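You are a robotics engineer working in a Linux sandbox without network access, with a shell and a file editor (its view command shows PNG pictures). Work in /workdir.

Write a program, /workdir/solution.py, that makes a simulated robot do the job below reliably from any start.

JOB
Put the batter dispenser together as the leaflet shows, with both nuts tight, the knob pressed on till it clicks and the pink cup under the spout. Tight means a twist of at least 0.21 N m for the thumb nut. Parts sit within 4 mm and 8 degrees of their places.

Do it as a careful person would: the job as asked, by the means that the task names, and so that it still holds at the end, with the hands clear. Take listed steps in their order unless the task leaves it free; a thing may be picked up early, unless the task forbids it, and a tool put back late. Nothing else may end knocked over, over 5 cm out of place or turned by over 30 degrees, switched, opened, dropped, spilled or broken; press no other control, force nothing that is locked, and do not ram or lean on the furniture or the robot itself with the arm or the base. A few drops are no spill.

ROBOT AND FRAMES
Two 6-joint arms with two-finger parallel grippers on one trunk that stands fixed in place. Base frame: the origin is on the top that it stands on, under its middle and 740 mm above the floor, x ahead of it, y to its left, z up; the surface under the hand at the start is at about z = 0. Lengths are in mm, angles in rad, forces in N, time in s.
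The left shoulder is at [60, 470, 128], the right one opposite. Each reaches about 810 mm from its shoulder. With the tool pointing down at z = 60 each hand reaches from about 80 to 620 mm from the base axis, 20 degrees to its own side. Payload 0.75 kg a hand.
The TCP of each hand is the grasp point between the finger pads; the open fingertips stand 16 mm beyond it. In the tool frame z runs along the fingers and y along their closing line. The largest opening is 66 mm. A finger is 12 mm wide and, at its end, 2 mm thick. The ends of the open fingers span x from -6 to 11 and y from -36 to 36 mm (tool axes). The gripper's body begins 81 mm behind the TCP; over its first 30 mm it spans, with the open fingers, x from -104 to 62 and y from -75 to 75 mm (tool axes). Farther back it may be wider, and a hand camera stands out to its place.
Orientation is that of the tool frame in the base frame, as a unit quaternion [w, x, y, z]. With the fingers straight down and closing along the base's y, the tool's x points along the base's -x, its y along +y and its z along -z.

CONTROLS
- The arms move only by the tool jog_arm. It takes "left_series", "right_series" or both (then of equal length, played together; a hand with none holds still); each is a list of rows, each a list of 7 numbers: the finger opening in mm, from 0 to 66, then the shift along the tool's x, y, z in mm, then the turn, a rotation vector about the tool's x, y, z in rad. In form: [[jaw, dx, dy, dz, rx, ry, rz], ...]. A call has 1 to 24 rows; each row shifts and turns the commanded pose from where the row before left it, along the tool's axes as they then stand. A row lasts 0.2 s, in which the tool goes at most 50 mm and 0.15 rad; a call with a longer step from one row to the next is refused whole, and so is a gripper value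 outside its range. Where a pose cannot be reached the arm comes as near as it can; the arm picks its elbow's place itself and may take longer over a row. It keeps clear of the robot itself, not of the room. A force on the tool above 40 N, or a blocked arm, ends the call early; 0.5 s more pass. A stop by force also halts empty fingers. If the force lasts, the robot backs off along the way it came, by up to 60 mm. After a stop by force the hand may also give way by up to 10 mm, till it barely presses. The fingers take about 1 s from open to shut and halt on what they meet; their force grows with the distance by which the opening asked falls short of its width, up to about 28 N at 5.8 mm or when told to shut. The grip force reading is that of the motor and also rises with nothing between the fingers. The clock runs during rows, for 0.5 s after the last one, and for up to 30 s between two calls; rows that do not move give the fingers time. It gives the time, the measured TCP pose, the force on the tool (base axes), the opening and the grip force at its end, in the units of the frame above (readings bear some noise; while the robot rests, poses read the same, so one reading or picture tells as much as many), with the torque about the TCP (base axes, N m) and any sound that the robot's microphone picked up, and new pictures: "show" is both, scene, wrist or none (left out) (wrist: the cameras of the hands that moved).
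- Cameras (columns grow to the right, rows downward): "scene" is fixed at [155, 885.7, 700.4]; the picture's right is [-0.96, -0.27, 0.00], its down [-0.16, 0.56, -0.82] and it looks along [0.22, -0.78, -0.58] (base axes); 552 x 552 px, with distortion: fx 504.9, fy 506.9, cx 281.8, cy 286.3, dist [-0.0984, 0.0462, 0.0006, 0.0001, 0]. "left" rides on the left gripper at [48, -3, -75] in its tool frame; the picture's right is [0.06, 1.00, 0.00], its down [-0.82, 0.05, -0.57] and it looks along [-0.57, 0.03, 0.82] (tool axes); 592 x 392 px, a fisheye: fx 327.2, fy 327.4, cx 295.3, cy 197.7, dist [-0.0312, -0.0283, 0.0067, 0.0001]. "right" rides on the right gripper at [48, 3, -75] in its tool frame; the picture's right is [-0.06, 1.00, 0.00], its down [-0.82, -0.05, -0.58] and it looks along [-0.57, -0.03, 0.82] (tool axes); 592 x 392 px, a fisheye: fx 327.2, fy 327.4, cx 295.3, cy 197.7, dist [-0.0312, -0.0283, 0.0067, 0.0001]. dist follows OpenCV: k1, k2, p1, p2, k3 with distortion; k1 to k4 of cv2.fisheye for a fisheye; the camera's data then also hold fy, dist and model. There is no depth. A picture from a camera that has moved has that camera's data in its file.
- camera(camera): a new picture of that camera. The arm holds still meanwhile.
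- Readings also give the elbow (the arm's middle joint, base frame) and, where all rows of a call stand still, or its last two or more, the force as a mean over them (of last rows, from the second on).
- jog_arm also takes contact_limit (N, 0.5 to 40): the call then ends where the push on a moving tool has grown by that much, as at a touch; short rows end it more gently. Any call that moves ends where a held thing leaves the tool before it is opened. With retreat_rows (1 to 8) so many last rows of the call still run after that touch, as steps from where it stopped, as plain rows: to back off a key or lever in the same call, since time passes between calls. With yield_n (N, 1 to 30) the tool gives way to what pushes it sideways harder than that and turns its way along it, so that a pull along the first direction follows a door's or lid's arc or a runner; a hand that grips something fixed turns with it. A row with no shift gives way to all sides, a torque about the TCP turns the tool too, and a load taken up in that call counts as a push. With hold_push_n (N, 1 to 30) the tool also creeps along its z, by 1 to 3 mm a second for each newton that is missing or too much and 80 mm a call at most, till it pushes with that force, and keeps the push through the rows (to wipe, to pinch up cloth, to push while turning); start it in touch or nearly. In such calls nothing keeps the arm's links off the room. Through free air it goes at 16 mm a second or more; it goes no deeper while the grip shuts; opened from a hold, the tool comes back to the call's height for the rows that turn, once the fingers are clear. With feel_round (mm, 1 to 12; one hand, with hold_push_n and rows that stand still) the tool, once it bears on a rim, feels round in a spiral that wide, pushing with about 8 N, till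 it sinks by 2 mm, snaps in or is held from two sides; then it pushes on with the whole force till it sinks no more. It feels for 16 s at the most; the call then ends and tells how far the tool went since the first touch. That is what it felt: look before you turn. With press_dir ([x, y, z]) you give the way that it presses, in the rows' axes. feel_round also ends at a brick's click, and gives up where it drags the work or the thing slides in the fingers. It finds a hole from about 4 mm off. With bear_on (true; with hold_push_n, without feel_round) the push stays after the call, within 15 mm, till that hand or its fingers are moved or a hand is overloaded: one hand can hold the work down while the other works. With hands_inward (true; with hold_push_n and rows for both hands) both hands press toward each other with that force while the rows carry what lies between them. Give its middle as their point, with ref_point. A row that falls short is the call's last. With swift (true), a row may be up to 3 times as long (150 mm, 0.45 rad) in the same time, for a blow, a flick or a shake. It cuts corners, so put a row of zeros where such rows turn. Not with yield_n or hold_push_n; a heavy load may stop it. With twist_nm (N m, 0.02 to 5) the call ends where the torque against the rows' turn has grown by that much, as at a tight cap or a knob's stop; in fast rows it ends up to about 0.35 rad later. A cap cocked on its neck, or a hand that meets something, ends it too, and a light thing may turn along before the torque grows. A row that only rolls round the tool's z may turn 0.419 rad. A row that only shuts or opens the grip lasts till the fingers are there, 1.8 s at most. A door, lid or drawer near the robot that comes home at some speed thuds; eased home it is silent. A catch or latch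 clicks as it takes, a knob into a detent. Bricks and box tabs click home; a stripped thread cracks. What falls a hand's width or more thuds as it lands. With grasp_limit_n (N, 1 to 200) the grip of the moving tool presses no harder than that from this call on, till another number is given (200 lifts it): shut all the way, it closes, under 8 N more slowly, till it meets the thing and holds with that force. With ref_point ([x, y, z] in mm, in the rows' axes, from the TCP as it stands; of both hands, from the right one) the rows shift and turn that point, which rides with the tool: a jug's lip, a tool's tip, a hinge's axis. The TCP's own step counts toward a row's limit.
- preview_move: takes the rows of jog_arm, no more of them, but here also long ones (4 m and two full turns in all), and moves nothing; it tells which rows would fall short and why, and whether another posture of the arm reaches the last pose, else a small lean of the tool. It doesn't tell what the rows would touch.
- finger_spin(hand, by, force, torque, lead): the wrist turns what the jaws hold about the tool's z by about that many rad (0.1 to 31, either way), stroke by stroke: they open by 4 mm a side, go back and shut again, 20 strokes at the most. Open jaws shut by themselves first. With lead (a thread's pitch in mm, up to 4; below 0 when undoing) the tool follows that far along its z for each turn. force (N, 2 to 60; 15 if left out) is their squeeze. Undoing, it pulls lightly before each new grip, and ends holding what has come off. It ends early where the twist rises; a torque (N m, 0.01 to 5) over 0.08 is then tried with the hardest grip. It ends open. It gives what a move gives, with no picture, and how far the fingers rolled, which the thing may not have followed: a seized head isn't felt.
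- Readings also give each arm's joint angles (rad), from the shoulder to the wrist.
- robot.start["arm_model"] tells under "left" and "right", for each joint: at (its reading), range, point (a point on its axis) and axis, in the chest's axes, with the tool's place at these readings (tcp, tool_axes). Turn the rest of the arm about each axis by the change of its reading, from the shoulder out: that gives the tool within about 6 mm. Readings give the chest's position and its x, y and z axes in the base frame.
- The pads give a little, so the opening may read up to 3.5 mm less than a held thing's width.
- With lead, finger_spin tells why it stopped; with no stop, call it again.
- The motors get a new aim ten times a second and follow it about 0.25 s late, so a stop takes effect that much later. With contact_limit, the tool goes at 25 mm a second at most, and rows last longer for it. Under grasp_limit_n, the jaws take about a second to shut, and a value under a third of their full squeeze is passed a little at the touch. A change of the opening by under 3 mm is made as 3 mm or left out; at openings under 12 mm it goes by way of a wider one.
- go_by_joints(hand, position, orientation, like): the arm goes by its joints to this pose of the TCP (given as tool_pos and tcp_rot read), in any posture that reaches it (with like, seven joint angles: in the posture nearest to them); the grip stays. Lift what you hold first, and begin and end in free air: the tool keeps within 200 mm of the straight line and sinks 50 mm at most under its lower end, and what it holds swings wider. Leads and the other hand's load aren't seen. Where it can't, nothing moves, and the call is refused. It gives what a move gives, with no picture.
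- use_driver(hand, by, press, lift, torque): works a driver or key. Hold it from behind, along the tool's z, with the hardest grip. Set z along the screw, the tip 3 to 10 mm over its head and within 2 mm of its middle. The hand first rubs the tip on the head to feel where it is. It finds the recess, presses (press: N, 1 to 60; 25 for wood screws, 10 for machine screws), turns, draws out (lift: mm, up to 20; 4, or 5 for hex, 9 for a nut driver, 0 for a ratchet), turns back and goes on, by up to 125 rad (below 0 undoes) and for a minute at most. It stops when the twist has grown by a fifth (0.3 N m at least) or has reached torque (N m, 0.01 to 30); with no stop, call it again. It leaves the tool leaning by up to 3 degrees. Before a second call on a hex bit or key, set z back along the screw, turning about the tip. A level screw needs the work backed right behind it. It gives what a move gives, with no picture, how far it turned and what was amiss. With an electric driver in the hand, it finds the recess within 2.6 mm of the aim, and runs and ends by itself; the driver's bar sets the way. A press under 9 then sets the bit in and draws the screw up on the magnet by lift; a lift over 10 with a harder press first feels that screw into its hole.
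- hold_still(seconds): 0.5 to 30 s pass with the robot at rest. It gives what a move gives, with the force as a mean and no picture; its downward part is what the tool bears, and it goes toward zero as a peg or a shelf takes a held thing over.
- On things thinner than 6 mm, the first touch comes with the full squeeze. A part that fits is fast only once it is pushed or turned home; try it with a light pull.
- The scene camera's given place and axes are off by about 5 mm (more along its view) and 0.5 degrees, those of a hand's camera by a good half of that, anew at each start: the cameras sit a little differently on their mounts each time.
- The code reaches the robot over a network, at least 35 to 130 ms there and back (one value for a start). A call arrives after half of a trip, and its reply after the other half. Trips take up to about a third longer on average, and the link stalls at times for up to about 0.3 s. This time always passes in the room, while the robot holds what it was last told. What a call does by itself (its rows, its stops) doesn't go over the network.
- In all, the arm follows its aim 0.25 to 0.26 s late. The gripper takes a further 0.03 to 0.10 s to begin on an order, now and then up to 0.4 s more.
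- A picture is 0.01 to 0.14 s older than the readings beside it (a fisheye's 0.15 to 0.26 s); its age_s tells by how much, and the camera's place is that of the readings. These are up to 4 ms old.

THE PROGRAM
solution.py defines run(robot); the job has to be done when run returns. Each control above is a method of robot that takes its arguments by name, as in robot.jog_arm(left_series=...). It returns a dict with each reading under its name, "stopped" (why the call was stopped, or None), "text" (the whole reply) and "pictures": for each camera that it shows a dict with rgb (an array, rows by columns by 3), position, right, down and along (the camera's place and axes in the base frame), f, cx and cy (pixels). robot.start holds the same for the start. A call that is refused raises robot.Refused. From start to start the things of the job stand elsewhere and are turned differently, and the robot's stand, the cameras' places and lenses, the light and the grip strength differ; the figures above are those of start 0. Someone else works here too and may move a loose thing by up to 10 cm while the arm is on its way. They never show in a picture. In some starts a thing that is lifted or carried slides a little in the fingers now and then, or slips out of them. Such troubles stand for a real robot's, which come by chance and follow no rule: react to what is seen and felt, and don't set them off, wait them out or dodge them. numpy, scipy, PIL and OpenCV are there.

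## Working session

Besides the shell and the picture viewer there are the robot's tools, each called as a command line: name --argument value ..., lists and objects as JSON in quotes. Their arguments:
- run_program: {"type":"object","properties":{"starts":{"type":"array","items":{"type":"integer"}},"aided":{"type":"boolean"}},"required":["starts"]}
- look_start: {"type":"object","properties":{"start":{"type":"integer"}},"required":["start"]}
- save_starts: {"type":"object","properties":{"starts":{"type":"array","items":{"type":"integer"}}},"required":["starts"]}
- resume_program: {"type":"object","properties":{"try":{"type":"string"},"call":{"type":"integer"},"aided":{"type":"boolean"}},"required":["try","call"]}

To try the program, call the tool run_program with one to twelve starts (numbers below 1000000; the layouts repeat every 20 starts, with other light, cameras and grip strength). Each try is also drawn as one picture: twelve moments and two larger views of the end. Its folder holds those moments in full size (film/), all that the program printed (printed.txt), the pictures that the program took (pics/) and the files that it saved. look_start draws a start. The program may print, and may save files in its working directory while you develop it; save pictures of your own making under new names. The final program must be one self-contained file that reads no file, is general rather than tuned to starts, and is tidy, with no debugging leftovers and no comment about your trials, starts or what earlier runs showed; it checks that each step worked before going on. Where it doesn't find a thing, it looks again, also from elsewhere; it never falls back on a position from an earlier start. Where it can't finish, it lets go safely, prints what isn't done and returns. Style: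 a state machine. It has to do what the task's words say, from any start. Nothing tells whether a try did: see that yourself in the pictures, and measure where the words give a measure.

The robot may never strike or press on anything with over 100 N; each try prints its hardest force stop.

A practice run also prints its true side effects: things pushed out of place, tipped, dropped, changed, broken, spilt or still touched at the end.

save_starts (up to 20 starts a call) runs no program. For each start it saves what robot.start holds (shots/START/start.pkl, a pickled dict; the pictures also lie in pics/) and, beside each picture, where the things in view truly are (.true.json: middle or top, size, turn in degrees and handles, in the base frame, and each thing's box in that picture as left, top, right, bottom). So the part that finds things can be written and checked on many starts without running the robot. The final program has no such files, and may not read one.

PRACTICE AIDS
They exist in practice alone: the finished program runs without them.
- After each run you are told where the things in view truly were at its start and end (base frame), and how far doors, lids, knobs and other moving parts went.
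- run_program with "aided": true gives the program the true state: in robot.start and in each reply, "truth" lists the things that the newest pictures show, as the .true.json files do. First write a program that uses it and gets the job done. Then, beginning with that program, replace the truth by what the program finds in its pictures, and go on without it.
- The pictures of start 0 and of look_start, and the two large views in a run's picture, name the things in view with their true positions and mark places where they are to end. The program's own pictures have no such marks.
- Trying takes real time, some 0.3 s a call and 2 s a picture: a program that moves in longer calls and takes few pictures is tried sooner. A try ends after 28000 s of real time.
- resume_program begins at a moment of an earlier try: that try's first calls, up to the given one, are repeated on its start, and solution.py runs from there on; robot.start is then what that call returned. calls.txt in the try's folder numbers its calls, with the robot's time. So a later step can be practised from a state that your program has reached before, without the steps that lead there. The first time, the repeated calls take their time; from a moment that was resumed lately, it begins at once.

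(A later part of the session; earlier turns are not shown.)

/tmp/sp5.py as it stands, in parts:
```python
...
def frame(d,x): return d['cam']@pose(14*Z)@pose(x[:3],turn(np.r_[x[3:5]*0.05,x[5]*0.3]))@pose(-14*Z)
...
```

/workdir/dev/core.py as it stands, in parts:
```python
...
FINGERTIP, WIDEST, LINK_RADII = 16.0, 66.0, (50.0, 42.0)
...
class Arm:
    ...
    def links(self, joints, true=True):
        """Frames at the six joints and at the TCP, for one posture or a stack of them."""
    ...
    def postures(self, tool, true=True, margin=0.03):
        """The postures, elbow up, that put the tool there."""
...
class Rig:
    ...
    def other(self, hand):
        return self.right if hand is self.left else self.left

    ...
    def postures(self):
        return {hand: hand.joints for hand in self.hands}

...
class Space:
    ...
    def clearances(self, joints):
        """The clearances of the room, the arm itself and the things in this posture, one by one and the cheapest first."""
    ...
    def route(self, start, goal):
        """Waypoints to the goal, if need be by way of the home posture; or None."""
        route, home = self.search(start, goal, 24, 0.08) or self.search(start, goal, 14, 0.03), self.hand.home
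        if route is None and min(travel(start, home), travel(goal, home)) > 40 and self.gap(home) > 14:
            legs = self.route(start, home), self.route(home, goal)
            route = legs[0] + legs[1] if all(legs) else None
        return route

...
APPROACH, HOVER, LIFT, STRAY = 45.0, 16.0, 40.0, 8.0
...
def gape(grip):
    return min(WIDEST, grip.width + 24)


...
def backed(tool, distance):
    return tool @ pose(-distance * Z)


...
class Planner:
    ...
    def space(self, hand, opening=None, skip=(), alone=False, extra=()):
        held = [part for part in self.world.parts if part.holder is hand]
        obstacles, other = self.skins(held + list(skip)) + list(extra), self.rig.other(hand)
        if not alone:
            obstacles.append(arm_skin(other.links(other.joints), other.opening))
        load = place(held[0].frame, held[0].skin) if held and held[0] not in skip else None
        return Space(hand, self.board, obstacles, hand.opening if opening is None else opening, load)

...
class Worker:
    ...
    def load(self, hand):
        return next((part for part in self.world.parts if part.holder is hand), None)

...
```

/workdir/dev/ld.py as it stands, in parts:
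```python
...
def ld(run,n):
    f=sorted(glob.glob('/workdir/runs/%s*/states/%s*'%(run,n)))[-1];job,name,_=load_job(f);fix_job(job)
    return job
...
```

```bash
cd /workdir; cat src/30_parts.py src/75_space.py src/80_plans.py
```

```text
# ---------------------------------------------------------------------------- parts
# A part's frame has its origin in the middle of its foot and z along its axis.

BOARD_HALF, BOARD_TOP = np.array([160.0, 400.0]), 12.0
PLATE_HALF, PLATE_TOP, POST_SPAN, POST_TOP, STUD_TOP = np.array([115.0, 65.0]), 25.0, 95.0, 160.0, 181.0
YOKE_THICKNESS, FLANGE, FUNNEL_TOP, PLUG, COLLAR_TOP, ROD_TOP, LID_SKIRT = 8.0, 95.5, 135.0, 39.0, 102.0, 186.0, 7.5

LEAFLET_LEAN = 28.7 * DEG

SMALL = ("cup", "nut", "knob", "spring", "lid")
COLOURS = dict(leaflet="pale", stand="pale", yoke="blue", lid="blue", funnel="steel", rod="red", knob="red", cup="pink",
               nut="black", spring="glint")

# The pads take a part at a point that lies depth beyond the TCP, with their tips above low, or by up to rise higher.
# They squeeze with force, across the part's axis or on its ends. To mount the part, they have to lean from its axis
# by one of the pitches (degrees); a grip that has none only serves to move it.
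Grip = collections.namedtuple("Grip", "point width depth low rise pitches force on_ends", defaults=[(), 200, False])
GRIPS = {
    "stand": [Grip((POST_SPAN, 0, 148), 16, 0, 100, 0, (25, 35, 45, 55, 65, 75))],
    "cup": [Grip((0, 0, 26), 48, 3, 11, 4, (0, 15, 30, 45, 55), 8), Grip((0, 0, 8), 40, 8, -50, 4, (), 8)],
    "yoke": [Grip((0, 52.8, 4), 14.4, 10, -2, 5, (0, 15, 30, 40))],
    "nut": [Grip((0, 0, 11.5), 31, 8, 3.5, 7, (0,)), Grip((0, 0, 8.5), 17, 12, -50, 4, on_ends=True)],
    "funnel": [Grip((0, 44.3, 133), 4, -3, 105, 0, (0, 15, 30, 40)), Grip((0, 0, 20), 17.8, 8, -50, 6)],
    "rod": [Grip((0, 0, 168), 8, 2, 140, 13, (15, 30, 45, 60, 75, 90))] + [Grip((0, 0, height), 8, 2, -50, 13) for height in (125, 72, 14)],
    "spring": [Grip((0, 0, 18), 14.6, 7, 7, 8, (20, 30, 40, 50, 60, 75, 90)), Grip((0, 0, 10), 14.6, 9, 0, 6, (50, 60, 75, 90)),
               Grip((0, 0, 14), 25, 12, -50, 3, (), 3, True)],
    "lid": [Grip((0, 0, 22), 26, 8, 14.5, 0, (15, 25, 35, 45))],
    "knob": [Grip((0, 0, 17), 30, 6, 7, 8, (0, 15, 25, 35, 45, 55)), Grip((0, 0, 12.5), 25, 12, -50, 4, on_ends=True)],
}


def tube(bore, radius, height, at):
    return Lathe([(bore, 0), (radius, 0), (radius, height), (bore, height), (bore, 0)], at)


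def board_solids():
    holders = [tube(6.7, 16.6, 26.6, (100, -185, BOARD_TOP)), tube(9.3, 20, 27.8, (60, -300, BOARD_TOP)), tube(0, 3.7, 8, (-20, -185, BOARD_TOP))]
    strips = [Slab((4, 30, 6), (x, 286, BOARD_TOP + 6)) for x in (-77, 47)]
    return [Slab(np.r_[BOARD_HALF, BOARD_TOP / 2], BOARD_TOP / 2 * Z, 1)] + holders + strips


def leaflet_solids():
    prop = Hull([(x, y, z) for x, z in ((2, 2), (2, 294), (165, 90)) for y in (-208, 208)])
    return [Slab((0.5, 210, 148), (0.5, 0, 148)), prop]


def stand_solids():
    post = [(0, PLATE_TOP), (7.9, PLATE_TOP), (7.9, POST_TOP), (3.85, POST_TOP), (3.85, 179.5), (3, STUD_TOP), (0, STUD_TOP)]
    return [Slab((115, 65, 7.5), 17.5 * Z, 2), tube(21.6, 24.7, 7.5, PLATE_TOP * Z),
            Lathe(post, POST_SPAN * X, soft=(4,)), Lathe(post, -POST_SPAN * X, soft=(4,))]


def cup_solids():
    return [Lathe([(0, 0), (18.4, 0), (23.9, 28.7), (25.25, 29.5), (25, 30.5), (22.7, 30), (17.6, 1.4), (0, 1.4)], soft=(2, 3, 4))]


def yoke_solids():
    return [Lozenge(60, 16, POST_SPAN, 45.6, 4.45, YOKE_THICKNESS)]


def nut_solids():
    return [Lathe([(4.1, 0), (7.9, 0), (7.9, 6.2), (15.5, 6.2), (15.5, 17), (4, 17), (4.1, 0)])]


def funnel_solids():
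    return [Lathe([(6, 0), (8.9, 0), (8.9, 31), (45, 79.2), (45, FLANGE), (51, FLANGE), (51, 97.6), (45, 97.6), (45, 133.3), (46.25, 134.6),
                   (44.75, FUNNEL_TOP), (43.8, 134.7), (44, 79), (6, 31), (6, 0)], soft=(2, 3, 8, 9, 10, 12, 13))]


def rod_solids():
    return [Lathe([(0, 0), (3.9, 0), (3.9, 28.9), (8.55, 34.3), (8.55, 44.7), (3.9, 48.7), (3.9, 98.9), (8.85, 98.9),
                   (8.85, COLLAR_TOP), (3.9, COLLAR_TOP), (3.9, 183.8), (2.7, ROD_TOP), (0, ROD_TOP)], soft=(3, 4))]


def coil_solids(phase):
    """The spring as it is seen from very near."""
    turns = np.linspace(0, 7.5, 1000)
    angles = 2 * np.pi * turns + phase
    return [Wire(np.c_[6.8 * np.cos(angles), 6.8 * np.sin(angles), np.interp(turns, (0.6, 6.9), (0.88, 27.12))], 0.7)]


def spring_solids():
    wire = 0.65 * np.array([(np.cos(angle), np.sin(angle)) for angle in np.arange(9) * np.pi / 4])
    return [Lathe(wire + (6.7, height), soft=range(9)) for height in (1.35, 26.6)] + [Lathe([(7.35, 1.85), (7.35, 25.1)])]


def lid_solids():
    return [Lathe([(4.85, 0), (40.6, 0), (43, LID_SKIRT), (47, LID_SKIRT), (47, 11.5), (12.9, 11.5), (12.9, 29.6), (4.85, 29.6), (4.85, 0)])]


def knob_solids():
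    return [Lathe([(0, 16), (4.3, 16), (4.3, 0), (8.9, 0), (8.9, 12), (15, 12), (15, 21.9), (12, 25), (0, 25), (0, 16)], soft=(1,))]


SOLIDS = dict(board=board_solids, leaflet=leaflet_solids, stand=stand_solids, cup=cup_solids, yoke=yoke_solids, nut=nut_solids,
              funnel=funnel_solids, rod=rod_solids, spring=spring_solids, lid=lid_solids, knob=knob_solids)


# -------------------------------------------------------------- the robot's own shape

FINGERTIP, WIDEST, LINK_RADII = 16.0, 66.0, (50.0, 42.0)
HAND_BODY = [Hull.box((-27, 27), (-77, 77), (-112, -76)), Hull.box((25, 63), (-16, 16), (-100, -68)),
             Hull.box((-116, -25), (-28, 28), (-162, -95)), Hull.box((-37, 37), (-36, 36), (-235, -112))]
FINGER = [(-3, 0, FINGERTIP), (8, 0, FINGERTIP), (-3, 2.5, FINGERTIP), (8, 2.5, FINGERTIP),
          (-28, 4, -43), (24, 4, -43), (-28, 26, -43), (24, 26, -43), (-28, 4, -80), (28, 4, -80), (-28, 27, -80), (28, 27, -80)]


@functools.lru_cache(None)
def finger_hulls(opening):
    return [Hull([(x, side * (opening / 2 + y), z) for x, y, z in FINGER]) for side in (-1, 1)]


def segment_gap(points, a, b):
    share = np.clip((points - a) @ (b - a) / ((b - a) @ (b - a)), 0, 1)
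    return norm(points - a - share[:, None] * (b - a))


def arm_hides(frames, opening, points, eye):
    """Which of the points an arm with these link frames hides from the eye."""
    hidden = np.zeros(len(points), bool)
    for hull in finger_hulls(round(opening)) + HAND_BODY:
        hidden |= hull.hides(local(frames[6], points), local(frames[6], eye), 1.5)
    way, far = unit(points - eye), norm(points - eye)
    for a, b, radius in zip(frames[1:3], frames[2:4], LINK_RADII):
        knots = line(a[:3, 3], b[:3, 3], 30)[0] - eye
        along = way @ knots.T
        hidden |= ((norm(knots) ** 2 - along ** 2 < radius ** 2) & (along > 0) & (along < far[:, None])).any(1)
    return hidden


def arm_skin(frames, opening):
    """Points on an arm with these link frames."""
    points = [place(frames[6], hull.skin(12)) for hull in finger_hulls(round(opening)) + HAND_BODY]
    for a, b, radius in zip(frames[1:3], frames[2:4], LINK_RADII):
        way = b[:3, 3] - a[:3, 3]
        sleeve = Lathe([(0, -radius), (radius, -20), (radius, norm(way) + 20), (0, norm(way) + radius)])
        points.append(place(pose(a[:3, 3], swing(Z, way)), sleeve.skin(25)))
    return np.vstack(points)


# ------------------------------------------------------------------------- free space

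ROOMY, TALLEST, CEILING = 50.0, 215.0, 680.0
FIXTURES = [tube(0, radius, height, (x, y, 0)).skin(20) for x, y, radius, height in
            ((60, 470, 105, 25), (60, -470, 105, 25), (60, 470, 65, 120), (60, -470, 65, 120), (0, 0, 60, 90))]
FIXTURES.append(place(pose(70 * Z, turn(-0.33 * Y)), tube(0, 45, 700, 0 * Z).skin(25)))
BOX_EDGES = HAND_BODY[2].skin(20)


def ground(board, points, edge=0.0):
    """Height of the board or the table; before the board is found, of all that may stand there."""
    if board.frame is None:
        return np.where(abs(points[:, 1]) < 420, TALLEST, 90.0) * (points[:, 0] > 130)
    return BOARD_TOP * (abs(local(board.frame, points)[:, :2]) < BOARD_HALF + edge).all(1)


def clutter(board, points):
    """Height of the clutter beside the board, and of the wall behind it."""
    x, y, _ = (0 * points if board.frame is None else local(board.frame, points)).T
    return np.where(x > 380, CEILING, np.where(y < -420, 90.0, -ROOMY))


def discomfort(joints):
    """Grows toward the joints' limits and the postures in which the arm moves badly."""
    ends = np.minimum(joints - JOINT_RANGE[:, 0], JOINT_RANGE[:, 1] - joints)
    near = np.r_[0.35 - ends, 0.75 - joints[2], joints[2] - 2.2, 0.6 - abs(joints[4])].clip(0)
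    return 0.3 * abs(joints[3]) + 0.12 * abs(joints[5]) + 8 * near @ near


class Space:
    """What one arm, with its load, has to keep clear of."""

    def __init__(self, hand, board, obstacles, opening, load=None):
        self.hand, self.board, self.fingers = hand, board, finger_hulls(round(opening))
        points = np.vstack(FIXTURES + obstacles)
        self.points = points[points[:, 2] > ground(board, points, -2) + 1.5]
        sparse = self.points[::5]
        self.sparse = sparse[norm(sparse[:, :2] - hand.shoulder()[:2]) > 110]
        self.corners = np.vstack([hull.corners for hull in self.fingers + HAND_BODY])
        self.spare = np.where(self.corners[:, 2] < -60, 5.0, 0.0)
        self.load = None if load is None else cKDTree(load)
        if load is not None:
            self.corners = np.vstack([self.corners, load[::7]])
            self.spare = np.pad(self.spare, (0, len(load[::7])))
        self.low, self.high = self.corners.min(0) - ROOMY, self.corners.max(0) + ROOMY

    def clearances(self, joints):
        """The clearances of the room, the arm itself and the things in this posture, one by one and the cheapest first."""
        frames = self.hand.links(joints)
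        shoulder, elbow, wrist = [frame[:3, 3] for frame in frames[1:4]]
        corners, near = place(frames[6], self.corners), local(frames[6], self.points)
        for height in (ground, clutter):
            yield (corners[:, 2] - height(self.board, corners) - self.spare).min()
        yield min(CEILING - max(corners[:, 2].max(), elbow[2]), 4 * (norm((wrist - shoulder)[:2]) - 138))
        yield min(5 * (segment_gap(place(frames[6], BOX_EDGES), elbow, wrist).min() - 28), segment_gap(corners, shoulder, elbow).min() - LINK_RADII[0])
        yield min(segment_gap(self.sparse, a, b).min() - radius for a, b, radius in zip((shoulder, elbow), (elbow, wrist), LINK_RADII))
        near = near[((near > self.low) & (near < self.high)).all(1)]
        for hulls, spare in ((self.fingers, 0), (HAND_BODY, 5)):
            yield min(hull.gap(near).min() for hull in hulls) - spare if len(near) else ROOMY
        yield self.load.query(near, distance_upper_bound=ROOMY)[0].min() - 2 if self.load and len(near) else ROOMY

    def gap(self, joints, allowances=itertools.repeat(0)):
        """The least that the clearances have beyond their allowances, up to ROOMY; or the first one that falls far short."""
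        least = ROOMY
        for clearance, allowance in zip(self.clearances(joints), allowances):
            least = min(least, clearance - allowance)
            if least < -10:
                break
        return least

    def along(self, tools, margins):
        """Postures through the tool poses that keep their margins, or None."""
        path, like = [], None
        for tool in tools:
            options = self.hand.postures(tool, margin=0.08)
            joints = min(options, key=discomfort if like is None else functools.partial(travel, like), default=None)
            if joints is None or joints[2] < 0.35 or abs(joints[4]) < 0.25 or (path and abs(joints - like).max() > 0.6):
                return None
            path, like = path + [joints], joints
        return path if all(self.gap(joints) > margin for joints, margin in zip(path, np.broadcast_to(margins, len(path)))) else None

    def route(self, start, goal):
        """Waypoints to the goal, if need be by way of the home posture; or None."""
        route, home = self.search(start, goal, 24, 0.08) or self.search(start, goal, 14, 0.03), self.hand.home
        if route is None and min(travel(start, home), travel(goal, home)) > 40 and self.gap(home) > 14:
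            legs = self.route(start, home), self.route(home, goal)
            route = legs[0] + legs[1] if all(legs) else None
        return route

    def search(self, start, goal, margin, widening):
        """Waypoints that keep the margin, which shrinks only toward ends that lie nearer to things; or None.
        A clearance that is lacking at an end is excused near that end alone, and excuses no other."""
        ends = np.array([start, goal])
        gaps = np.array([list(self.clearances(end)) for end in ends]) - 1.5
        gaps = np.minimum(gaps, gaps.min(1, keepdims=True).clip(2))

        def spare(joints):
            ways = travel(ends, joints)[:, None]
            return self.gap(joints, (gaps.clip(0) + (gaps + 0.15 * ways).clip(max=0) + widening * ways).min(0).clip(max=margin))

        def passable(a, b):
            share, length = 0.0, travel(a, b) + 1e-6
            while share < 1:
                room = spare(a + (b - a) * share)
                if room < 0:
                    return False
                share += max(room, 9) / length
            return True

        if passable(start, goal):
            return [goal]
        dice, nodes = np.random.default_rng(0), [start, goal, self.hand.home]
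        for end, rise in itertools.product((start, goal), (40, 90, 160)):
            tool = self.hand.tool(end)
            ways = [Z, -tool[:3, 2]] + [unit(aside + Z / 2) for aside in (X, Y, -X, -Y) if rise < 100]
            ways = [self.hand.posture_near(shifted(tool, way * rise), end) for way in ways]
            nodes += [joints for joints in ways + [end - np.eye(6)[1] * rise / 400] if joints is not None]
        verdicts = {}
        for spread in (0.15, 0.3, 0.45):
            nodes += [start + (goal - start) * dice.random() + dice.normal([0, -spread, 0, 0, 0, 0], spread) for _ in range(24)]
            inside = [(joints > JOINT_RANGE[:, 0] + 0.1).all() and (joints < JOINT_RANGE[:, 1] - 0.1).all() for joints in nodes]
            usable = np.array([i < 2 or (inside[i] and spare(joints) >= 0) for i, joints in enumerate(nodes)])
            lengths = (travel(np.array(nodes)[:, None], np.array(nodes)) + 60) * np.outer(usable, usable)
            for _ in range(150):
                for edge in [edge for edge, good in verdicts.items() if not good]:
                    lengths[edge] = 0
                before, chain = shortest_path(lengths, indices=0, return_predecessors=True)[1], [1]
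                while chain[0] > 0:
                    chain.insert(0, before[chain[0]])
                if chain[0] < 0:
                    break
                for edge in zip(chain, chain[1:]):
                    if edge not in verdicts:
                        verdicts[edge] = passable(nodes[edge[0]], nodes[edge[1]])
                    if not verdicts[edge]:
                        break
                else:
                    return [nodes[i] for i in chain[1:]]
        return None


# ------------------------------------------------------------------------------ plans

APPROACH, HOVER, LIFT, STRAY = 45.0, 16.0, 40.0, 8.0
ANY_PITCH = (0, 15, 30, 45, 60, 75, 90, 105, 120, 135, 145)
LYING = dict(knob=[90], nut=[38, 90], cup=[78], funnel=[66], spring=[90], rod=[90], yoke=[0])

# A hold is the tool's pose in the part's frame. Spin turns the part's goal about its axis.
Plan = collections.namedtuple("Plan", "cost hand grip hold spin", defaults=[np.eye(4)])


def hold_at(grip, pitch, side=1, heading=0.0):
    rotation = facing(heading, pitch)
    point = np.array(grip.point, float) * [1, side, 1]
    position = point - rotation @ [2 * abs(np.sin(pitch)), 0, grip.depth]
    lowest = place(pose(position, rotation), [(-3, 0, FINGERTIP), (8, 0, FINGERTIP)])[:, 2].min()
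    return pose(position + Z * max(grip.low - lowest, 0) * (abs(pitch) < 1.3), rotation)


def holds(grip, pitches):
    if grip.on_ends:
        return [(np.pi / 2, hold_at(grip, np.pi / 2) @ pose(0 * Z, turn(Z * sense * np.pi / 2))) for sense in (1, -1) if pitches]
    signed = sorted({sign * pitch for pitch in pitches for sign in (1, -1)}, key=abs)
    return [(pitch * DEG, hold_at(grip, pitch * DEG, side)) for pitch in signed for side in ((1, -1) if grip.point[1] else (1,))]


def gape(grip):
    return min(WIDEST, grip.width + 24)


def release_gape(grip):
    return min(WIDEST, grip.width + 16)


def backed(tool, distance):
    return tool @ pose(-distance * Z)


def righted(frame):
    """The frame spun about its z so that its y lies level."""
    level = frame[2, :3]
    return frame @ pose(0 * Z, turn(Z * np.arctan2(level[1], level[0])))


def ends(part, frame):
    """The frames that fit a part in this pose: either end of a lying spring can be its foot."""
    if part.name == "spring" and lean(frame) > 60 * DEG:
        return [frame, righted(turned(frame, turn(Z * np.pi), place(frame, part.middle)))]
    return [frame]


def resting(part, spot, rotation=np.eye(3)):
    """The pose in which a part with this rotation lies on a spot."""
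    frame = pose(spot - rotation @ part.middle, rotation)
    return shifted(frame, Z * (spot[2] - place(frame, part.skin)[:, 2].min()))


class Planner:
    """Chooses grasps, routes and viewpoints from what the world model holds."""

    def __init__(self, rig, board):
        self.rig, self.world, self.board = rig, rig.world, board
        self.dice, self.whim = np.random.default_rng(0), 0.0

    def skins(self, skip=()):
        return [place(part.pose_at(self.rig.postures()), part.skin) for part in self.world.parts if part not in skip]

    def space(self, hand, opening=None, skip=(), alone=False, extra=()):
        held = [part for part in self.world.parts if part.holder is hand]
        obstacles, other = self.skins(held + list(skip)) + list(extra), self.rig.other(hand)
        if not alone:
            obstacles.append(arm_skin(other.links(other.joints), other.opening))
        load = place(held[0].frame, held[0].skin) if held and held[0] not in skip else None
        return Space(hand, self.board, obstacles, hand.opening if opening is None else opening, load)

    @staticmethod
    def best(space, options, margins):
        """Of (key, tool poses) options, the most comfortable one with room: (cost, key), or None."""
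        ranked = []
        for key, tools in options:
            costs = [min(map(discomfort, space.hand.postures(tool, margin=0.08)), default=np.inf) for tool in (tools[0], tools[-1])]
            ranked.append((np.mean(costs), key, tools))
        found = []
        for cost, key, tools in sorted(ranked, key=lambda option: option[0]):
            if cost > min([total for total, _ in found], default=50):
                break
            path = space.along(tools, margins)
            if path:
                found.append((cost + 0.05 * max(12 - space.gap(path[0]), 0) + 0.1 * max(3 - space.gap(path[-1]), 0), key))
        return min(found, key=lambda option: option[0], default=None)

    def pick_up(self, space, part, at, hold, most):
        """The best turn of a hold about the part's axis for taking it, raised by most at most: (cost, hold), or None."""
        for rise in np.linspace(0, most, 1 + int(np.ceil(most / 3))):
            options = []
            for spin in part.spins():
                tool = shifted(at @ spin @ hold, rise * Z)
                if tool[2, 2] < -0.15 and abs(tool[2, 1]) < 0.5 and space.hand.postures(shifted(tool, LIFT * Z)):
                    options.append((inverse(at) @ tool, [backed(tool, APPROACH), backed(tool, APPROACH / 2), tool]))
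            found = self.best(space, options, (7, 2, 1.5))
            if found or not options:
                return found and (found[0] + 0.05 * rise, found[1])
        return None

    def set_down(self, space, part, mouth, seat, hold):
        """The best spin of a part's goal for bringing it there: (cost, spin), or None."""
        options = []
        for spin in part.spins():
            first, last = mouth @ spin @ hold, seat @ spin @ hold
            if last[2, 2] < 0.05 and abs(last[2, 1]) < 0.5:
                options.append((spin, [shifted(first, HOVER * Z), blend(first, last, 0.5), backed(last, APPROACH), last]))
        return self.best(space, options, (6, 2, 7, 1.5))

    def picks(self, part, at, pitches=None):
        """The plans for taking a part from a pose, the best first, but for a whim; with no pitches given, those that are fit to mount it."""
        found = []
        for hand, (rank, grip) in itertools.product(self.rig.hands, enumerate(GRIPS[part.name])):
            space = self.space(hand, gape(grip), [part], True, [place(at, part.skin)])
            for pitch, hold in holds(grip, pitches or grip.pitches):
                pick = self.pick_up(space, part, at, hold, grip.rise)
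                if pick:
                    cost = pick[0] + 0.5 * pitch ** 2 + 0.3 * (pitch < 0) + rank + self.whim * self.dice.random()
                    found.append(Plan(cost, hand, grip, pick[1]))
        return sorted(found, key=lambda pick: pick.cost)

    def transfer(self, part, picks, mouth, seat):
        """The best of the picks for bringing a part to a seat, or None."""
        plans, spaces = [], functools.cache(lambda hand, grip: self.space(hand, release_gape(grip), [part], True, [place(seat, part.skin)]))
        for pick in picks:
            put = all(plan.cost > pick.cost for plan in plans) and self.set_down(spaces(pick.hand, pick.grip), part, mouth, seat, pick.hold)
            if put:
                plans.append(pick._replace(cost=pick.cost + put[0], spin=put[1]))
        return min(plans, key=lambda plan: plan.cost, default=None)

    def putting_by(self, part, picks, rest):
        return self.transfer(part, picks[:8], shifted(rest, (LIFT - HOVER) * Z), rest)

    def free_spots(self, part, near, rotation=np.eye(3), keep_off=()):
        """Places on the board, or on the table before it, where a part with this rotation has room round it, the nearest first."""
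        grid = place(self.board.frame, np.array([(x, y, BOARD_TOP * (x > -BOARD_HALF[0])) for x in range(-275, 126, 25) for y in range(-325, 326, 25)]))
        shadows = grid[:, None] + (part.skin[::1 + len(part.skin) // 150] - part.middle) @ rotation.T
        x, y, _ = local(self.board.frame, shadows).T
        level = ((abs(x) < BOARD_HALF[0] - 14) & (abs(y) < BOARD_HALF[1] - 14)).all(0) | (x < -BOARD_HALF[0] - 34).all(0)
        points = np.vstack(self.skins([part, self.board]) + FIXTURES + list(keep_off)
                           + [place(self.board.frame, solid.skin(8)) for solid in self.board.solids[1:]])
        grid, room = grid[level], cKDTree(points[:, :2]).query(shadows[level][..., :2])[0].min(1)
        order = np.argsort(norm(grid - near) - 2 * np.minimum(room, 75))
        return grid[order][room[order] > 26]

    def relay(self, part, picks, near, onward, keep_off=()):
        """A plan and a pose for standing a part on the board such that onward(pose) holds, if possible all round that pose too; or None."""
        fallback = None
        for spot in self.free_spots(part, near, keep_off=keep_off)[:30] if picks else ():
            rest = resting(part, spot)
            plan = self.putting_by(part, picks, rest)
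            if plan and onward(rest):
                if all(onward(shifted(rest, STRAY * way)) for way in (X, Y, -X, -Y)):
                    return plan, rest
                fallback = fallback or (plan, rest)
        return fallback

    def lay_down(self, part, picks, near, onward):
        """A plan and a pose for laying a part on its side, or a little short of that, such that onward(pose on its side) holds; or None."""
        spots = functools.cache(lambda tilt, heading: self.free_spots(part, near, turn(Z * heading) @ turn(Y * tilt * DEG))[:30:3])
        for short, tilt, rank, heading in itertools.product((0, 10), LYING[part.name] if picks else (), range(10), np.arange(0, 360, 30) * DEG):
            for spot in spots(tilt, heading)[rank:rank + 1]:
                lying, rest = [resting(part, spot, turn(Z * heading) @ turn(Y * (tilt + more) * DEG)) for more in (0, short)]
                plan = self.putting_by(part, picks, rest)
                if plan and onward(lying):
                    return plan, rest
        return None

    def clear_share(self, hand, eye, focus, parts, radius):
        """How much of the parts' outlines near the focus an eye would see."""
        shares, postures = [], self.rig.postures()
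        for part in parts:
            points = part.outline(part.pose_at(postures), eye, 0.02)[0]
            points = points[norm(points - focus) < radius]
            if len(points):
                shares.append(self.world.in_sight(hand, eye, points, part, postures, self.rig.openings()).mean())
        return (min(shares) + np.mean(shares)) / 2 if shares else 1.0

    def viewpoint(self, hand, focus, parts, avoid=(), distances=(165, 210, 280), slopes=(12, 25, 40, 60), radius=30.0):
        """A posture whose camera sees much of the parts near the focus, from a new side: (score, posture)."""
        space, options = self.space(hand, WIDEST), []
        for heading, slope, distance in itertools.product(np.arange(0, 360, 20) * DEG, slopes, distances):
            rotation = facing(heading, (55 - slope) * DEG)
            sight = rotation @ hand.mount[:3, 2]
            tool = pose(focus - distance * sight - rotation @ hand.mount[:3, 3], rotation)
            joints = min(hand.postures(tool, margin=0.1), key=discomfort, default=None)
            if joints is not None and joints[2] > 0.4 and abs(joints[4]) > 0.25:
                fresh = min([norm(np.cross(sight, unit(focus - eye))) for eye in avoid], default=1)
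                merit = (0.25 + fresh) * min(distances) / distance * np.exp(-0.15 * discomfort(joints) - 0.002 * abs(slope - slopes[1]))
                options.append((merit, joints, focus - distance * sight))
        found = []
        for merit, joints, eye in sorted(options, key=lambda option: -option[0]):
            if len(found) > 24 or merit < max([score for score, _ in found], default=0):
                break
            if space.gap(joints) > 30:
                found.append((merit * self.clear_share(hand, eye, focus, parts, radius), joints))
        return max(found, key=lambda option: option[0], default=(0, None))
```

```bash
cd /workdir; cat dev/dry.py
```

```text
"""dry run of the planning: teleporting robot, perfect sight. dry.py [layouts] [seed]"""
import sys,time
exec(open('/workdir/dev/ld.py').read())
LINES=[]
def lg(*a): LINES.append(' '.join(str(x) for x in a))
core.log=lg;core.debug_views=lambda *a:None;core.truth_line=lambda *a:None;core.print=lambda *a:lg(*a)
class V:
    def __init__(s,h): s.eye=place(h.now(),h.mount[:3,3])
J=[None];LOWERING.update(knob=(5,12),nut=(1,12))
def move(s,paths,stride=35.,free=True):
    for h,p in paths.items():
        h.joints=h.command=np.array(p[-1])
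        if h.jaw>0: h.opening=h.jaw
def set_jaws(s,hands,opening,force=200):
    j=J[0]
    for h in hands:
        h.jaw=opening;h.opening=opening or (16 if len(hands)>1 else j.part.grip.width)
def roll(s,h,a): h.joints=h.command=h.joints-np.eye(6)[5]*h.side*a;h.twist=0.5 if J[0].nut_height()<0.7 else 0.03
def push(s,*a,**k): s.clicks+=1
Rig.move,Rig.set_jaws,Rig.roll,Rig.push=move,set_jaws,roll,push
Rig.picture=lambda s,h:V(h);Rig.relax=lambda s,*h:None;Hand.strain=lambda s,p:np.zeros(3)
Hand.correction=lambda s,t,p,tilt,ease=0.3:s.path_through([t])[0]
Worker.follow=lambda *a,**k:1.0;World.support=lambda *a,**k:(1.0,100);World.fit=lambda *a,**k:None
def refind(s,v,p): return True
Job.survey=lambda s:s.next_step;Finder.refind=refind;Finder.find_coils=lambda *a:1.0
_let=Worker.let_go
def let_go(s,h,o):
    p=s.load(h);_let(s,h,o)
    if p: p.frame=shifted(p.frame,Z*(s.finder.floor(place(p.frame,p.skin))-place(p.frame,p.skin)[:,2]).max()) if s.rest is not None else p.frame
Worker.let_go=let_go
def first_states():
    out={}
    for d in sorted(glob.glob('/workdir/runs/0[2-9]*_start*')):
        fs=[f for f in sorted(glob.glob(d+'/states/*next_step.pkl')) if int(f.split('/')[-1][:4])<40]
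        if fs and int(d.split('/')[-1][:3])>=25: out[int(d.split('start')[-1])%20]=fs[0]
    return out
def jiggle(j,rng):
    """someone moves one or two small parts"""
    for p in rng.choice([p for p in j.stock if p.name in ('cup','nut','knob','spring','lid')],2,replace=False):
        for _ in range(30):
            f=shifted(p.frame,turn(Z*rng.uniform(0,7))@X*rng.uniform(40,100));c=place(f,p.skin)
            pts=np.vstack(j.planner.skins([p,j.board])+FIXTURES+[place(j.board.frame,s.skin(8)) for s in j.board.solids[1:]])
            fl=j.finder.floor(c)
            if cKDTree(pts[:,:2]).query(c[::5,:2])[0].min()>12 and np.ptp(fl)==0 and abs(local(j.board.frame,c)[:,1]).max()<420:
                p.frame=shifted(f,Z*(fl-c[:,2]).max());lg('moved',p.name,p.centre());break
def dry(L,f,seed=0):
    j,name,_=load_job(f);fix_job(j);J[0]=j;LINES.clear();t=time.time()
    for p in j.stock+[j.board]:
        q=Part(p.name);p.grip,p.solids,p.skin=q.grip,q.solids,q.skin;p.held_solids=getattr(p,"held_solids",q.solids)
    if seed: jiggle(j,np.random.default_rng(seed*100+L))
    state=j.next_step;n=0;bad=None
    while state and n<400:
        n+=1;lg('STATE',state.__name__,j.step and j.step.label)
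        try: state=state()
        except Trouble as e: bad='%s in %s at %s: %s'%(e,state.__name__,j.step.label,describe(j.part.pose_at(j.rig.postures())) if j.part and j.part.frame is not None else '');break
    relays=[LINES[i].split('put_by ')[1].split()[1] for i in range(len(LINES)) if 'STATE put_by' in LINES[i]]
    print(L,seed,'%.0fs'%(time.time()-t),'BAD '+bad if bad else 'ok','relays',relays,'carry' if any('carried' in l for l in LINES) else '',flush=True)
    open('/tmp/dry_%d_%d.txt'%(L,seed),'w').write('\n'.join(LINES))
    if bad: pickle.dump(j,open('/tmp/dry_%d_%d.pkl'%(L,seed),'wb'))
    return j
if __name__=='__main__':
    F=first_states()
    Ls=[int(x) for x in sys.argv[1].split(',')] if len(sys.argv)>1 and sys.argv[1]!='all' else sorted(F)
    seeds=[int(x) for x in sys.argv[2].split(',')] if len(sys.argv)>2 else [0]
    from multiprocessing import Pool
    def one(a): dry(a[0],F[a[0]],a[1])
    with Pool(2) as p: p.map(one,[(L,s) for s in seeds for L in Ls],1)
```

```bash
cd /workdir; cat > /tmp/d11.py <<'E'
exec(open('/workdir/dev/ld.py').read())
j=pickle.load(open('/tmp/dry_11_0.pkl','rb'))
np.set_printoptions(precision=1,suppress=True,linewidth=160)
hand=j.plan.hand;print(hand.name,hand.joints,hand.home,hand.opening,hand.jaw)
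tool=backed(j.part.frame@j.plan.hold,APPROACH);print(tool)
goal=min(hand.postures(tool),key=discomfort);print('goal',goal)
sp=j.planner.space(hand,max(gape(j.part.grip),hand.opening))
for n,q in (('start',hand.joints),('goal',goal),('home',hand.home)):
    print(n,np.array(list(sp.clearances(q))))
o=j.rig.other(hand);print(o.joints,o.home)
for p in j.world.parts: print(p.name,p.frame[:3,3])
print(sp.route(hand.joints,goal))
for s in np.linspace(0,1,15):
    q=hand.joints+(goal-hand.joints)*s
    print('%.2f'%s,np.array(list(sp.clearances(q))),hand.tool(q)[:3,3])
E
OMP_NUM_THREADS=1 python3 /tmp/d11.py; tail -12 /tmp/dry_11_0.txt
```

```text
left [1.  0.4 1.1 0.  1.7 2.7] [ 0.4 -0.4  1.7 -0.   1.7  0. ] 47 47
[[ -0.8  -0.5   0.4 155.5]
 [ -0.4   0.9   0.2 167.6]
 [ -0.5   0.   -0.9  60.3]
 [  0.    0.    0.    1. ]]
goal [ 1.5  0.2  2.  -0.4  1.2  2.3]
start [199.3 261.3 217.7   2.4 117.7  14.3  56.3  50. ]
goal [ 42.5  92.5 266.1  86.8 -30.8 -11.7 -39.8  50. ]
home [300.5 362.5 109.6  87.4 145.9  50.   50.   50. ]
[ 1.5  1.   0.4 -0.1  1.6  0.9] [ 0.4 -0.4  1.7 -0.   1.7  0. ]
board [366.6  29.   -0. ]
stand [283.3 -17.6  12. ]
leaflet [546.4 328.5   4.9]
lid [ 217.  -323.6   10.3]
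yoke [283.3 -17.6 172. ]
funnel [ 419.7 -309.8   12.5]
cup [283.3 -17.6  38. ]
knob [300.5 209.1  11.1]
rod [ 468.8 -156.2   13. ]
nut [302.3  75.5 180. ]
nut [177.7 180.5   0. ]
spring [555.2  26.2   9.9]
None
0.00 [199.3 261.3 217.7   2.4 117.7  14.3  56.3  50. ] [302.   77.4 227.3]
0.07 [184.2 246.2 230.1  17.6 103.4   0.4  43.   50. ] [290.   77.4 213.1]
0.14 [169.4 231.4 242.7  31.   88.2  -3.4  30.1  50. ] [277.9  78.5 199.1]
0.21 [154.9 216.9 255.4  41.5  72.2  -5.6  23.4  50. ] [265.8  80.8 185.3]
0.29 [140.8 202.8 268.3  50.9  55.5  -7.5  14.9  50. ] [253.8  84.2 171.9]
0.36 [127.3 189.3 281.3  55.8  38.1  -5.6   5.7  50. ] [242.   88.6 158.8]
0.43 [116.9 176.2 279.4  60.5  20.2  -7.7  -8.4  50. ] [230.6  94.1 146.1]
0.50 [106.9 163.6 277.6  65.    1.7 -10.8 -16.8  50. ] [219.4 100.5 133.8]
0.57 [ 94.9 151.7 275.8  69.5 -16.9  -9.5 -21.   50. ] [208.7 107.9 122. ]
0.64 [ 83.2 140.3 274.   73.7 -34.2 -11.5 -22.7  50. ] [198.4 116.1 110.6]
0.71 [ 72.  129.5 272.4  77.8 -28.9 -11.4 -37.2  50. ] [188.6 125.   99.6]
0.79 [ 65.6 119.4 270.7  81.7 -37.2  -7.3 -39.9  50. ] [179.4 134.7  89.1]
0.86 [ 59.8 109.8 269.1  84.7 -34.1  -6.3 -35.2  50. ] [170.8 145.1  79.1]
0.93 [ 50.8 100.8 267.6  86.  -32.9 -11.6 -36.7  50. ] [162.8 156.1  69.5]
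1.00 [ 42.5  92.5 266.1  86.8 -30.8 -11.7 -39.8  50. ] [155.5 167.6  60.3]
     twist 0.47 [ 1.1 -0.2  1.6] [ 2.  -0.1 22.6] 31
   twists [10. 47.]
STATE release the first nut tight
STATE check the first nut tight
check nut 1.0 [0. 0. 0.]
STATE step_done the first nut tight
STATE next_step the first nut tight
   levelled 1.00 -> 1.00
STATE assess the second nut tight
STATE choose_grasp the second nut tight
plan left 0.80 pitch 30 [442.1 -45.7  11.9]
STATE pick the second nut tight
```

```bash
cd /workdir; cat > /tmp/d11.py <<'E'
exec(open('/workdir/dev/ld.py').read())
j=pickle.load(open('/tmp/dry_11_0.pkl','rb'))
np.set_printoptions(precision=1,suppress=True,linewidth=160)
hand=j.rig.other(j.plan.hand);print(hand.name,hand.joints,hand.home,hand.opening,hand.jaw)
goal=hand.home
sp=j.planner.space(hand,WIDEST)
for n,q in (('start',hand.joints),('goal',goal)):
    print(n,np.array(list(sp.clearances(q))))
print(sp.route(hand.joints,goal))
for s in np.linspace(0,1,15):
    q=hand.joints+(goal-hand.joints)*s
    print('%.2f'%s,np.array(list(sp.clearances(q))),hand.tool(q)[:3,3],hand.links(q)[2][:3,3],hand.links(q)[3][:3,3])
o=j.plan.hand;print([f[:3,3] for f in o.links(o.joints)])
sp=j.planner.space(o,WIDEST);print(sp.route(o.joints,o.home))
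E
OMP_NUM_THREADS=1 python3 /tmp/d11.py
```

```text
right [ 1.5  1.   0.4 -0.1  1.6  0.9] [ 0.4 -0.4  1.7 -0.   1.7  0. ] 66.0 66.0
start [ 52.1 102.1 372.9  87.4  61.1  53.6  55.5  50. ]
goal [302.5 229.4 106.3  87.4 152.1  50.   50.   50. ]
None
0.00 [ 52.1 102.1 372.9  87.4  61.1  53.6  55.5  50. ] [122.2 138.2  69.2] [  76.8 -181.5  231.7] [ 95.6 115.9 266.2]
0.07 [ 86.9 136.9 337.9  87.4  41.9  43.1  17.7  50. ] [167.4 120.3 104.2] [  97.5 -195.9  261.7] [139.7  98.5 301. ]
0.14 [108.6 170.3 304.3  87.4   3.8   8.  -11.1  50. ] [209.4  96.  137.7] [ 115.5 -214.6  290.3] [180.6  74.9 334.4]
0.21 [139.9 201.9 272.5  87.4 -10.5  -3.5 -37.7  50. ] [247.4  66.  169.4] [ 129.8 -237.3  317.2] [217.4  45.5 366.1]
0.29 [169.4 231.4 242.8  87.4  -7.1  -9.  -32.8  50. ] [280.5  31.  199. ] [ 140.  -263.   341.9] [249.3  11.2 395.6]
0.36 [196.6 258.6 215.4  87.4  24.2  -5.6 -15.2  50. ] [308.3  -8.1 226.3] [ 145.6 -291.   364.3] [275.7 -27.1 422.7]
0.43 [221.1 283.1 190.6  87.4  67.    4.2  -4.5  50. ] [330.2 -50.3 251. ] [ 146.1 -320.4  384. ] [296.2 -68.5 447.2]
0.50 [242.7 304.7 168.7  87.4 111.5  44.7  23.3  50. ] [345.9 -94.6 272.8] [ 141.5 -350.3  401. ] [ 310.4 -111.8  468.9]
0.57 [261.3 323.3 149.8  87.4 152.1  50.   50.   50. ] [ 355.3 -140.   291.6] [ 131.9 -379.6  414.9] [ 318.4 -156.1  487.5]
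0.64 [276.7 338.7 134.1  87.4 152.1  50.   50.   50. ] [ 358.5 -185.4  307.2] [ 117.4 -407.5  425.6] [ 320.  -200.3  502.9]
0.71 [288.7 350.7 121.7  87.4 152.1  50.   50.   50. ] [ 355.8 -229.9  319.5] [  98.3 -433.   433. ] [ 315.8 -243.3  515. ]
0.79 [297.4 359.4 112.7  87.4 152.1  50.   50.   50. ] [ 347.5 -272.4  328.4] [  75.3 -455.4  437. ] [ 305.9 -284.3  523.6]
0.86 [302.5 311.4 107.1  87.4 152.1  50.   50.   50. ] [ 334.4 -312.2  333.8] [  48.9 -474.   437.6] [ 291.2 -322.4  528.8]
0.93 [304.2 284.8 105.   87.4 152.1  50.   50.   50. ] [ 316.9 -348.6  335.8] [  20.1 -488.2  434.8] [ 272.2 -356.9  530.6]
1.00 [302.5 229.4 106.3  87.4 152.1  50.   50.   50. ] [ 296.  -381.   334.4] [ -10.5 -497.5  428.5] [ 249.8 -387.2  528.9]
[array([ 61.3, 468.6, 129.1]), array([ 61.3, 468.6, 129.1]), array([145.5, 330.4, 388.6]), array([302. ,  77.4, 427.3]), array([302. ,  77.4, 427.3]), array([302. ,  77.4, 427.3]), array([302. ,  77.4, 227.3])]
[array([ 0.4, -0.4,  1.7, -0. ,  1.7,  0. ])]
```

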